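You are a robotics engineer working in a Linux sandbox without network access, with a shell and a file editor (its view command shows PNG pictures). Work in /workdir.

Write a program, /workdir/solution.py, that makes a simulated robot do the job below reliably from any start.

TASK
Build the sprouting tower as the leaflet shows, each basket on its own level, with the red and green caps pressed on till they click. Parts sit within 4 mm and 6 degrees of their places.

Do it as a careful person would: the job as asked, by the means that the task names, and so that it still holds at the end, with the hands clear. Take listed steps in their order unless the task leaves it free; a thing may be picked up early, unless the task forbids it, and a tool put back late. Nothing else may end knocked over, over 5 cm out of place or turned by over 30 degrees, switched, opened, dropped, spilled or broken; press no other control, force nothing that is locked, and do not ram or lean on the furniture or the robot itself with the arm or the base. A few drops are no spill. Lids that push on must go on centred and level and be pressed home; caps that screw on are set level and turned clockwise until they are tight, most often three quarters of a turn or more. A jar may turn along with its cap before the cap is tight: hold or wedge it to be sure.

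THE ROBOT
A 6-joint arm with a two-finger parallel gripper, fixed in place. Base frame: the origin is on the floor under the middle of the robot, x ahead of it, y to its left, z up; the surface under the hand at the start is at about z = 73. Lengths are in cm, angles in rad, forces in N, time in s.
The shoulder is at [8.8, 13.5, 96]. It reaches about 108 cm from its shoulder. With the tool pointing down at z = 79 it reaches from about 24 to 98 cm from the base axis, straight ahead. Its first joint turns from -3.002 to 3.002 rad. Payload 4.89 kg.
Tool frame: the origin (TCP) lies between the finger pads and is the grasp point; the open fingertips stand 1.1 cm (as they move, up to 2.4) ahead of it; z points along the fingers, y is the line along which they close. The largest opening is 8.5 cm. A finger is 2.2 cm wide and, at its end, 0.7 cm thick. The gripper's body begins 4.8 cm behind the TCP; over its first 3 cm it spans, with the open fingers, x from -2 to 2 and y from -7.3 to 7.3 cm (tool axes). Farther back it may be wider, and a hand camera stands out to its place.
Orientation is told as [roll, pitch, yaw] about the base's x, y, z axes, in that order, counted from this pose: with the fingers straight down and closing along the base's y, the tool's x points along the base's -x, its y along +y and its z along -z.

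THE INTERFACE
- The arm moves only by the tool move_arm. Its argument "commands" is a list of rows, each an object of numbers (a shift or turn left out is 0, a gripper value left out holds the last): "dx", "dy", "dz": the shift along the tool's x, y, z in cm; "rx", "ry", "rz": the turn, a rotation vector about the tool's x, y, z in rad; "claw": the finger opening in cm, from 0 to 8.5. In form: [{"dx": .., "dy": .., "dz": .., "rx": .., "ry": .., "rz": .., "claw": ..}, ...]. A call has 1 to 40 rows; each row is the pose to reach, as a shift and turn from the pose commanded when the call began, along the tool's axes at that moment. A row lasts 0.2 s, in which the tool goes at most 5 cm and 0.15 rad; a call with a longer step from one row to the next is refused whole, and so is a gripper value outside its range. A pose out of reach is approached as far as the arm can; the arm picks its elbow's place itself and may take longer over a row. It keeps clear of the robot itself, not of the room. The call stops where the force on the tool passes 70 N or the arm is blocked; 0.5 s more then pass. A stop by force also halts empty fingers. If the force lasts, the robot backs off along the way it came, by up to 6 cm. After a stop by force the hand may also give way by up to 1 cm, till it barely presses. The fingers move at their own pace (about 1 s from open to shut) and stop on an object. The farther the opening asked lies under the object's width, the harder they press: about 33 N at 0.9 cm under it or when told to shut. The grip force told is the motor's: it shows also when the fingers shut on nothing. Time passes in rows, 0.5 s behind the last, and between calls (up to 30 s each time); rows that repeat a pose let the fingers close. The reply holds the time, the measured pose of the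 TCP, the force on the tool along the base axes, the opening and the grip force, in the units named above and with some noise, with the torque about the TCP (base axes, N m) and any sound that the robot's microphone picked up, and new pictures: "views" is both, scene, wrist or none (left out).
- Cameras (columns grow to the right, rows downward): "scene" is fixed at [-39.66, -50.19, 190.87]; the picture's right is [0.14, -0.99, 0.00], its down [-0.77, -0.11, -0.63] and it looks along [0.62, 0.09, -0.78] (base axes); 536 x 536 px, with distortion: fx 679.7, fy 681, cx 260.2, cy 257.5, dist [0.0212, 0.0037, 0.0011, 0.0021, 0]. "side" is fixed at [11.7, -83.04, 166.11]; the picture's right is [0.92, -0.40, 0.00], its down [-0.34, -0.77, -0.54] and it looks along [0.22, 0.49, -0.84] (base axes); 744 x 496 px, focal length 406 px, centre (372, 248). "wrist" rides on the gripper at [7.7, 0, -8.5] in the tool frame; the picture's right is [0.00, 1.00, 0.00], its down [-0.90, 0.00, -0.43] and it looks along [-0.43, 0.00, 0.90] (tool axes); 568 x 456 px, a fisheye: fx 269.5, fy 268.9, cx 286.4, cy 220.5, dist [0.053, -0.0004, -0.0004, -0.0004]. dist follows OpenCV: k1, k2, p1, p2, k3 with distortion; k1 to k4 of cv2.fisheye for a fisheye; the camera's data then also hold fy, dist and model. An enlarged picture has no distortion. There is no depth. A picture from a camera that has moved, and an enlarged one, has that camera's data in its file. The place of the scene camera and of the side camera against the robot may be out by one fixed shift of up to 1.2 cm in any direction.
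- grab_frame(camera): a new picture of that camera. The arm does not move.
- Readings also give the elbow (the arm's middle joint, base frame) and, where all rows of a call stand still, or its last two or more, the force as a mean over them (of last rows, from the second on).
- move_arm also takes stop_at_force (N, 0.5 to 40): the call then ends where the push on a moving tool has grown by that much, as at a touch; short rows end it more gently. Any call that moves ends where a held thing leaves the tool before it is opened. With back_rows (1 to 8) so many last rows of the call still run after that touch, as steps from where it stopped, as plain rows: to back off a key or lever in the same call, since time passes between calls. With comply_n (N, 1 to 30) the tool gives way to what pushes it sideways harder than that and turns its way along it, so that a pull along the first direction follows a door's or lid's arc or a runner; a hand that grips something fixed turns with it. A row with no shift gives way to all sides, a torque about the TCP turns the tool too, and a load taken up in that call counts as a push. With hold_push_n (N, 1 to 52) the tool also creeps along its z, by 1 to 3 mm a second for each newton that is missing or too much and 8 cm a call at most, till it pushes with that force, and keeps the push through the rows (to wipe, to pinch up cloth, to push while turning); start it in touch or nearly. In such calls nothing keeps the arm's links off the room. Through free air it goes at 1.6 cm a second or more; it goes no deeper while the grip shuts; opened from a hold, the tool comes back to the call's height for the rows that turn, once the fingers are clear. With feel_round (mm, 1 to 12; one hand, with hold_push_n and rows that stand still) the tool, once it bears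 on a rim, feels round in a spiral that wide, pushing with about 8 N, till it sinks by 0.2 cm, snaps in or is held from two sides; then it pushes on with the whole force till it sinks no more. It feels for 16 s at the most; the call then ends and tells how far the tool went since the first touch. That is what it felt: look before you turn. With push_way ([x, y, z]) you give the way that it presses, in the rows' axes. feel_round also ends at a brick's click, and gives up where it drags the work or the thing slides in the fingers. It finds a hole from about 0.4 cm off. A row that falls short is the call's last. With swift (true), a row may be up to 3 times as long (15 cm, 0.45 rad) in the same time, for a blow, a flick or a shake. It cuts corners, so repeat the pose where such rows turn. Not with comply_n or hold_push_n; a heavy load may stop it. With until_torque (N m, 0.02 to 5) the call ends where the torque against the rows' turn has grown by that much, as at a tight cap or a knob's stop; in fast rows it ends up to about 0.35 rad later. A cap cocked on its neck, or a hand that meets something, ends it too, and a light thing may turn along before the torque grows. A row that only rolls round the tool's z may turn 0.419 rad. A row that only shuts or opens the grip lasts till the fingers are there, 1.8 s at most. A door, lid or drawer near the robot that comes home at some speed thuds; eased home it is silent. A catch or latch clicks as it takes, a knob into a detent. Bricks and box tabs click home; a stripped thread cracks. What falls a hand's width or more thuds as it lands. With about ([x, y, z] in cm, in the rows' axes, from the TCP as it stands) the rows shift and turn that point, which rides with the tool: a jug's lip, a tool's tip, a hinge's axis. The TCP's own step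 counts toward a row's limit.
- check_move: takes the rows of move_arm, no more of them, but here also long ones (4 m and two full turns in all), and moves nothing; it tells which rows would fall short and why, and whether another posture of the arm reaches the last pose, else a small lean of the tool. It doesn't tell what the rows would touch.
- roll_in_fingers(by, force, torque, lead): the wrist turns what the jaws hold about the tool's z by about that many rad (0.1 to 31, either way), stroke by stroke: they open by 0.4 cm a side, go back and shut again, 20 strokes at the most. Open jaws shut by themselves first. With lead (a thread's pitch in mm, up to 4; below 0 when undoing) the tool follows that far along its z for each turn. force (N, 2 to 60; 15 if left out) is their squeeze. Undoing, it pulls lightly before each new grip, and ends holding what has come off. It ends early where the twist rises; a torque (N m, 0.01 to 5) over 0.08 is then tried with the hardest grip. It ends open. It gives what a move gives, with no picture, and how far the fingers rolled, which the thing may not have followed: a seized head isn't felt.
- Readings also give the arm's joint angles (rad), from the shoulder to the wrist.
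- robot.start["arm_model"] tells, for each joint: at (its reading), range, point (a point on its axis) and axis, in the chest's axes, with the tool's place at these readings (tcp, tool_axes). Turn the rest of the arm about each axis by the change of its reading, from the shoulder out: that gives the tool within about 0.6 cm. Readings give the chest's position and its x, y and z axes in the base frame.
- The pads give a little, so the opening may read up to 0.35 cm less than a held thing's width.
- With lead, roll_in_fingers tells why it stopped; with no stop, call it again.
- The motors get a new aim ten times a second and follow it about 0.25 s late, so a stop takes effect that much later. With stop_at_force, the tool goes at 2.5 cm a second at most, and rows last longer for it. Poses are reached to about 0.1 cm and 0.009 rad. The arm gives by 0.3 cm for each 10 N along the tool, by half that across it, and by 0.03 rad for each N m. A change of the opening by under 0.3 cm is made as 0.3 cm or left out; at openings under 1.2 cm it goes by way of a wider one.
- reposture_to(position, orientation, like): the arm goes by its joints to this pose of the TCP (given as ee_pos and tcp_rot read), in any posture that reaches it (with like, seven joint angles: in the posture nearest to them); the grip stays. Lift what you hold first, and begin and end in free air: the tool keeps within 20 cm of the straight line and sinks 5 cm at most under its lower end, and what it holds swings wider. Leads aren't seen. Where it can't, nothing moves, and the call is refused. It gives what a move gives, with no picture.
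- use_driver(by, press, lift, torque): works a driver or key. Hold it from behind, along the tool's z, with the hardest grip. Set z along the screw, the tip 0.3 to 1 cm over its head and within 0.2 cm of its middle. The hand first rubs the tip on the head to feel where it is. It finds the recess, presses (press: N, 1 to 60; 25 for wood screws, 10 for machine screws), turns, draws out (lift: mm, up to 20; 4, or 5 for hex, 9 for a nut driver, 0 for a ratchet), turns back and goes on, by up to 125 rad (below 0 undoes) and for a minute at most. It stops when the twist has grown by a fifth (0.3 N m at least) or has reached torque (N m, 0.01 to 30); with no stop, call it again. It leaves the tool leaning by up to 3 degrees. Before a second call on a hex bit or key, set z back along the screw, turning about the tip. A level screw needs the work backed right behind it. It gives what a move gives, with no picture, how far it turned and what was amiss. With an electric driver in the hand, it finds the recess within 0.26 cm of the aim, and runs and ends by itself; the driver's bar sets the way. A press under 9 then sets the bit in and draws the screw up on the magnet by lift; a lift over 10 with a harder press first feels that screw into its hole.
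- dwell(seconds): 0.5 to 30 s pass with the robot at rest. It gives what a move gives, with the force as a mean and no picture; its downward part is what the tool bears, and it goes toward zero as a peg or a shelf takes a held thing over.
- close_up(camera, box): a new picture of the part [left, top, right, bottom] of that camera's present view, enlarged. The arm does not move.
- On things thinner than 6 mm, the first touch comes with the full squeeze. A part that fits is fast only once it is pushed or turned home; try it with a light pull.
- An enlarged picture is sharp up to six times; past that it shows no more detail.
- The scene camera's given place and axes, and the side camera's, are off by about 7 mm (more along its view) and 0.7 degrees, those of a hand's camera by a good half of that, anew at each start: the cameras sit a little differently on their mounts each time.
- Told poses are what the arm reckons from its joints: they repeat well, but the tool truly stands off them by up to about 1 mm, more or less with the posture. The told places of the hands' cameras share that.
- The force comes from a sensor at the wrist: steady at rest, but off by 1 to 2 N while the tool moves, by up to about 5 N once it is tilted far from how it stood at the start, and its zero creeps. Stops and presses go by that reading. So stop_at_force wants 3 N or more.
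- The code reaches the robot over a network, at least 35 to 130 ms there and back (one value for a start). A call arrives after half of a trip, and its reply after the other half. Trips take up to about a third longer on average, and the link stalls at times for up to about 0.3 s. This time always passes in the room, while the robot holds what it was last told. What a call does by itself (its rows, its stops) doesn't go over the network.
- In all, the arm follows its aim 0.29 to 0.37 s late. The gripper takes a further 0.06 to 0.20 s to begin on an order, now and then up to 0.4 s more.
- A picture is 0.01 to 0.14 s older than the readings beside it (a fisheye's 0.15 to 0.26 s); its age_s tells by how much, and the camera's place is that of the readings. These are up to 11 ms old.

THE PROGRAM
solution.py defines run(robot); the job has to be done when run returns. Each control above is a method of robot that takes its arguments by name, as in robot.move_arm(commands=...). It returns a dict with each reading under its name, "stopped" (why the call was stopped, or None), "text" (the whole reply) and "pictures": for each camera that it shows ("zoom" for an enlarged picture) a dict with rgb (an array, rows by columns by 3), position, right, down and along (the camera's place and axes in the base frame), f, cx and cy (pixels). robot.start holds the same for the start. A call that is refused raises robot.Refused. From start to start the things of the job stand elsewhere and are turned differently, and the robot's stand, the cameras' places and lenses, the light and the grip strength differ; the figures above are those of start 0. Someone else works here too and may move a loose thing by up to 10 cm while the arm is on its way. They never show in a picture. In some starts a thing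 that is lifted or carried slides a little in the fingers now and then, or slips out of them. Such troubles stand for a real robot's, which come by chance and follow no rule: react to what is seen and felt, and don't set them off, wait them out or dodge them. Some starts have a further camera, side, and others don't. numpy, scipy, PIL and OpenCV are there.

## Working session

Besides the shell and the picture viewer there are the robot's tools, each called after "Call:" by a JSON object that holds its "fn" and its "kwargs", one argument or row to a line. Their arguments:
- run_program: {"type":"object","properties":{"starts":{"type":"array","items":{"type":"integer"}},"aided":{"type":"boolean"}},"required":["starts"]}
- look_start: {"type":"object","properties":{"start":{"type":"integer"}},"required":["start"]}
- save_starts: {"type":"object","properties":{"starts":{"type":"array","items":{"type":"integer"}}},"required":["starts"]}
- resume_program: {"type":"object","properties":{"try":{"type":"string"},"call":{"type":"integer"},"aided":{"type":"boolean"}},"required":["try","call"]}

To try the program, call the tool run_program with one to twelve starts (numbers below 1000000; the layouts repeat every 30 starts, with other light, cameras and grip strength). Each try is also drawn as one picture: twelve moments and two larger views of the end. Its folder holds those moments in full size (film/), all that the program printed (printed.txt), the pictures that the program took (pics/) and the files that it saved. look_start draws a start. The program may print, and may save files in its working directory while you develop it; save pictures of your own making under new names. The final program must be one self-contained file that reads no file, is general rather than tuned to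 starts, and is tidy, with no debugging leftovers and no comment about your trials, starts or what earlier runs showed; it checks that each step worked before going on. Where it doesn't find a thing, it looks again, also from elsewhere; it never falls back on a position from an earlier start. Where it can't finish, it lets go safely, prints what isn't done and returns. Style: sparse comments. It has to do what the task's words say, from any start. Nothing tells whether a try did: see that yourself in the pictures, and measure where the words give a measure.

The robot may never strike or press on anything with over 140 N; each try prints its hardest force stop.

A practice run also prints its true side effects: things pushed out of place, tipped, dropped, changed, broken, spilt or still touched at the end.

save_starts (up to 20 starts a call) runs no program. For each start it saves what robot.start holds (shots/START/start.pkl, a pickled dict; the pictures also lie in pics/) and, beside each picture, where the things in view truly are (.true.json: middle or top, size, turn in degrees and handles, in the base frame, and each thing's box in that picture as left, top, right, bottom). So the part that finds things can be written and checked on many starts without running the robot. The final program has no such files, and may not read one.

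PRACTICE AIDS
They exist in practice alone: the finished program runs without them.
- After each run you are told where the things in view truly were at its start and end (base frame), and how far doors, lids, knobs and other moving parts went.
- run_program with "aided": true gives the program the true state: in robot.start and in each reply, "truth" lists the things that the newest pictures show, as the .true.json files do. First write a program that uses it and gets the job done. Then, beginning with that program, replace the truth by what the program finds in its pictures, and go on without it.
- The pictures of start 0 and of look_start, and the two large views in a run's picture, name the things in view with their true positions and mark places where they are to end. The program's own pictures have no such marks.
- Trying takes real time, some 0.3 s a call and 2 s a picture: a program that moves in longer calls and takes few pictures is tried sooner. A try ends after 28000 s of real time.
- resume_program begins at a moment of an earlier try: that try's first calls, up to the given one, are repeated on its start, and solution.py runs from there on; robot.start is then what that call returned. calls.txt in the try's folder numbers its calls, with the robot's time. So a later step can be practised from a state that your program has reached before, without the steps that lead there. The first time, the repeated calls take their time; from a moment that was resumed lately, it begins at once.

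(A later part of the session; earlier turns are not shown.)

View /workdir/tmp/b.png

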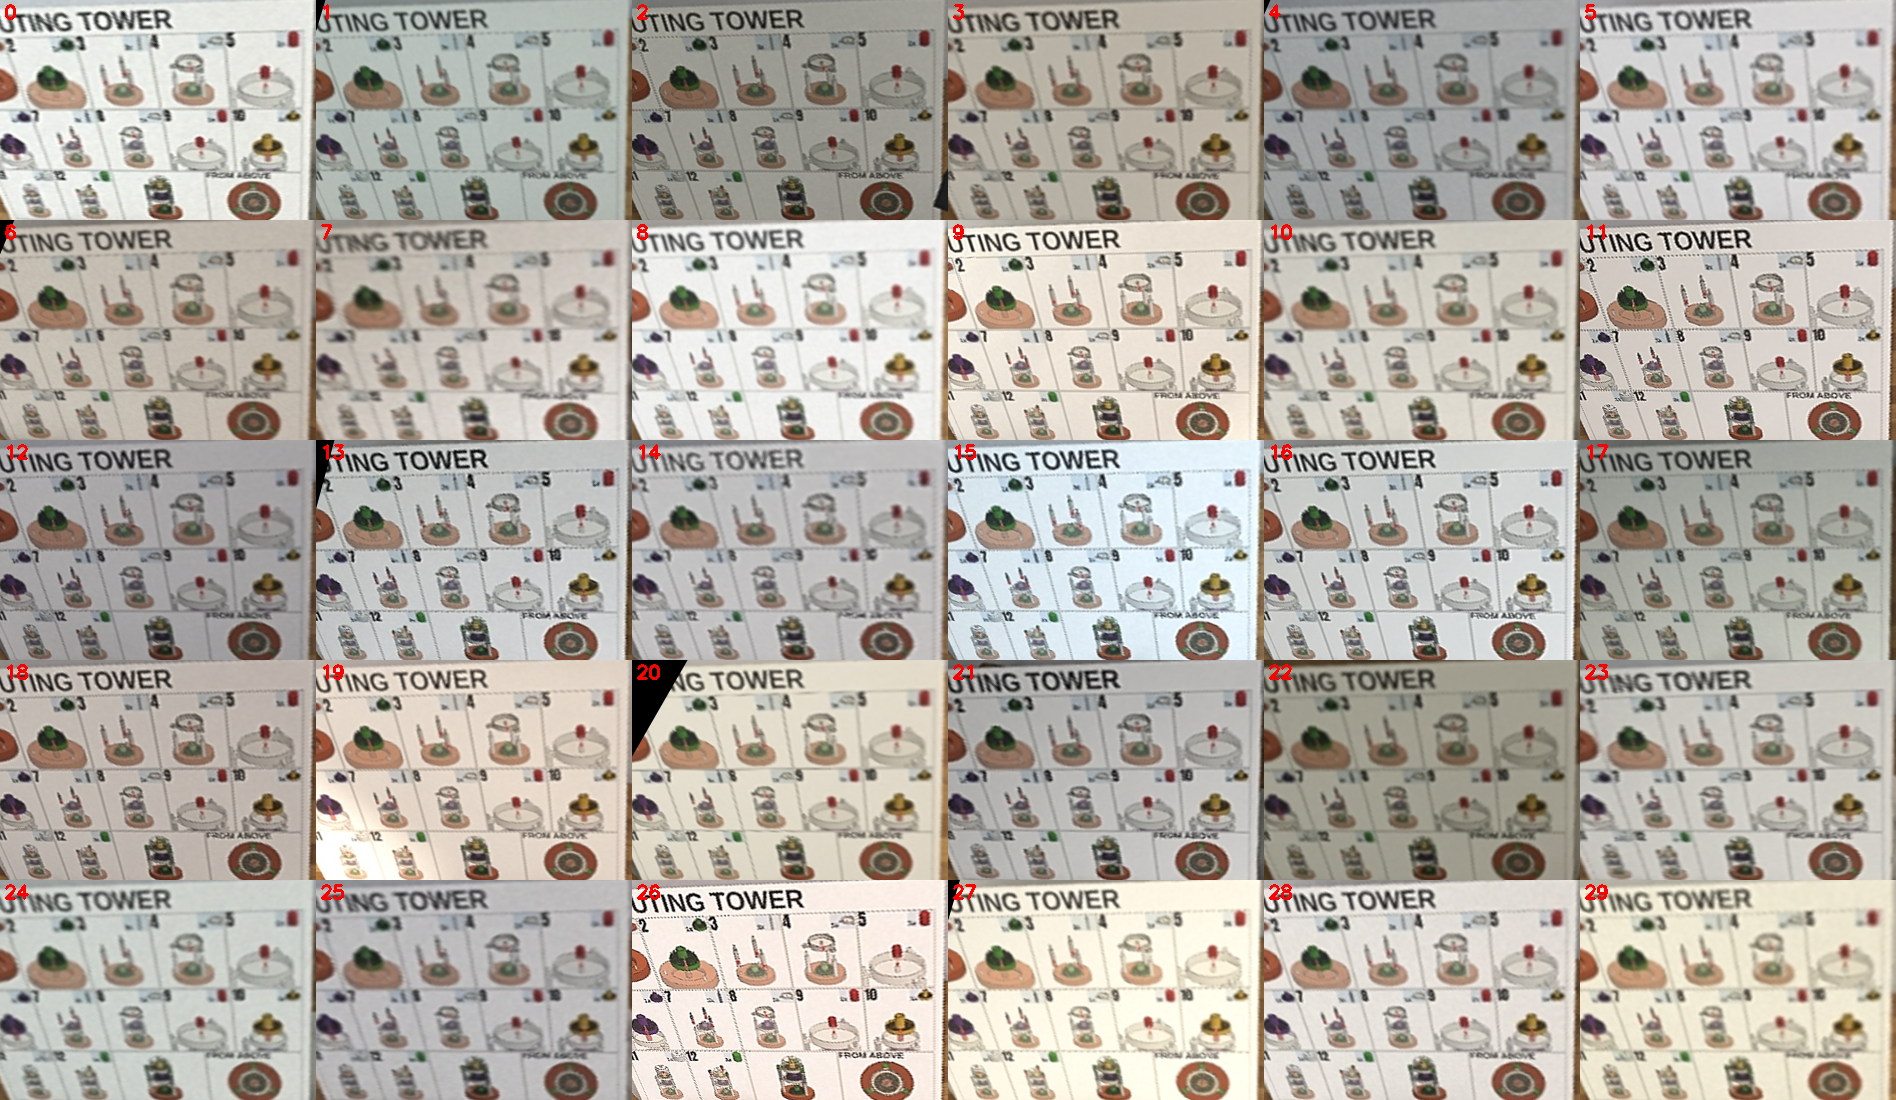

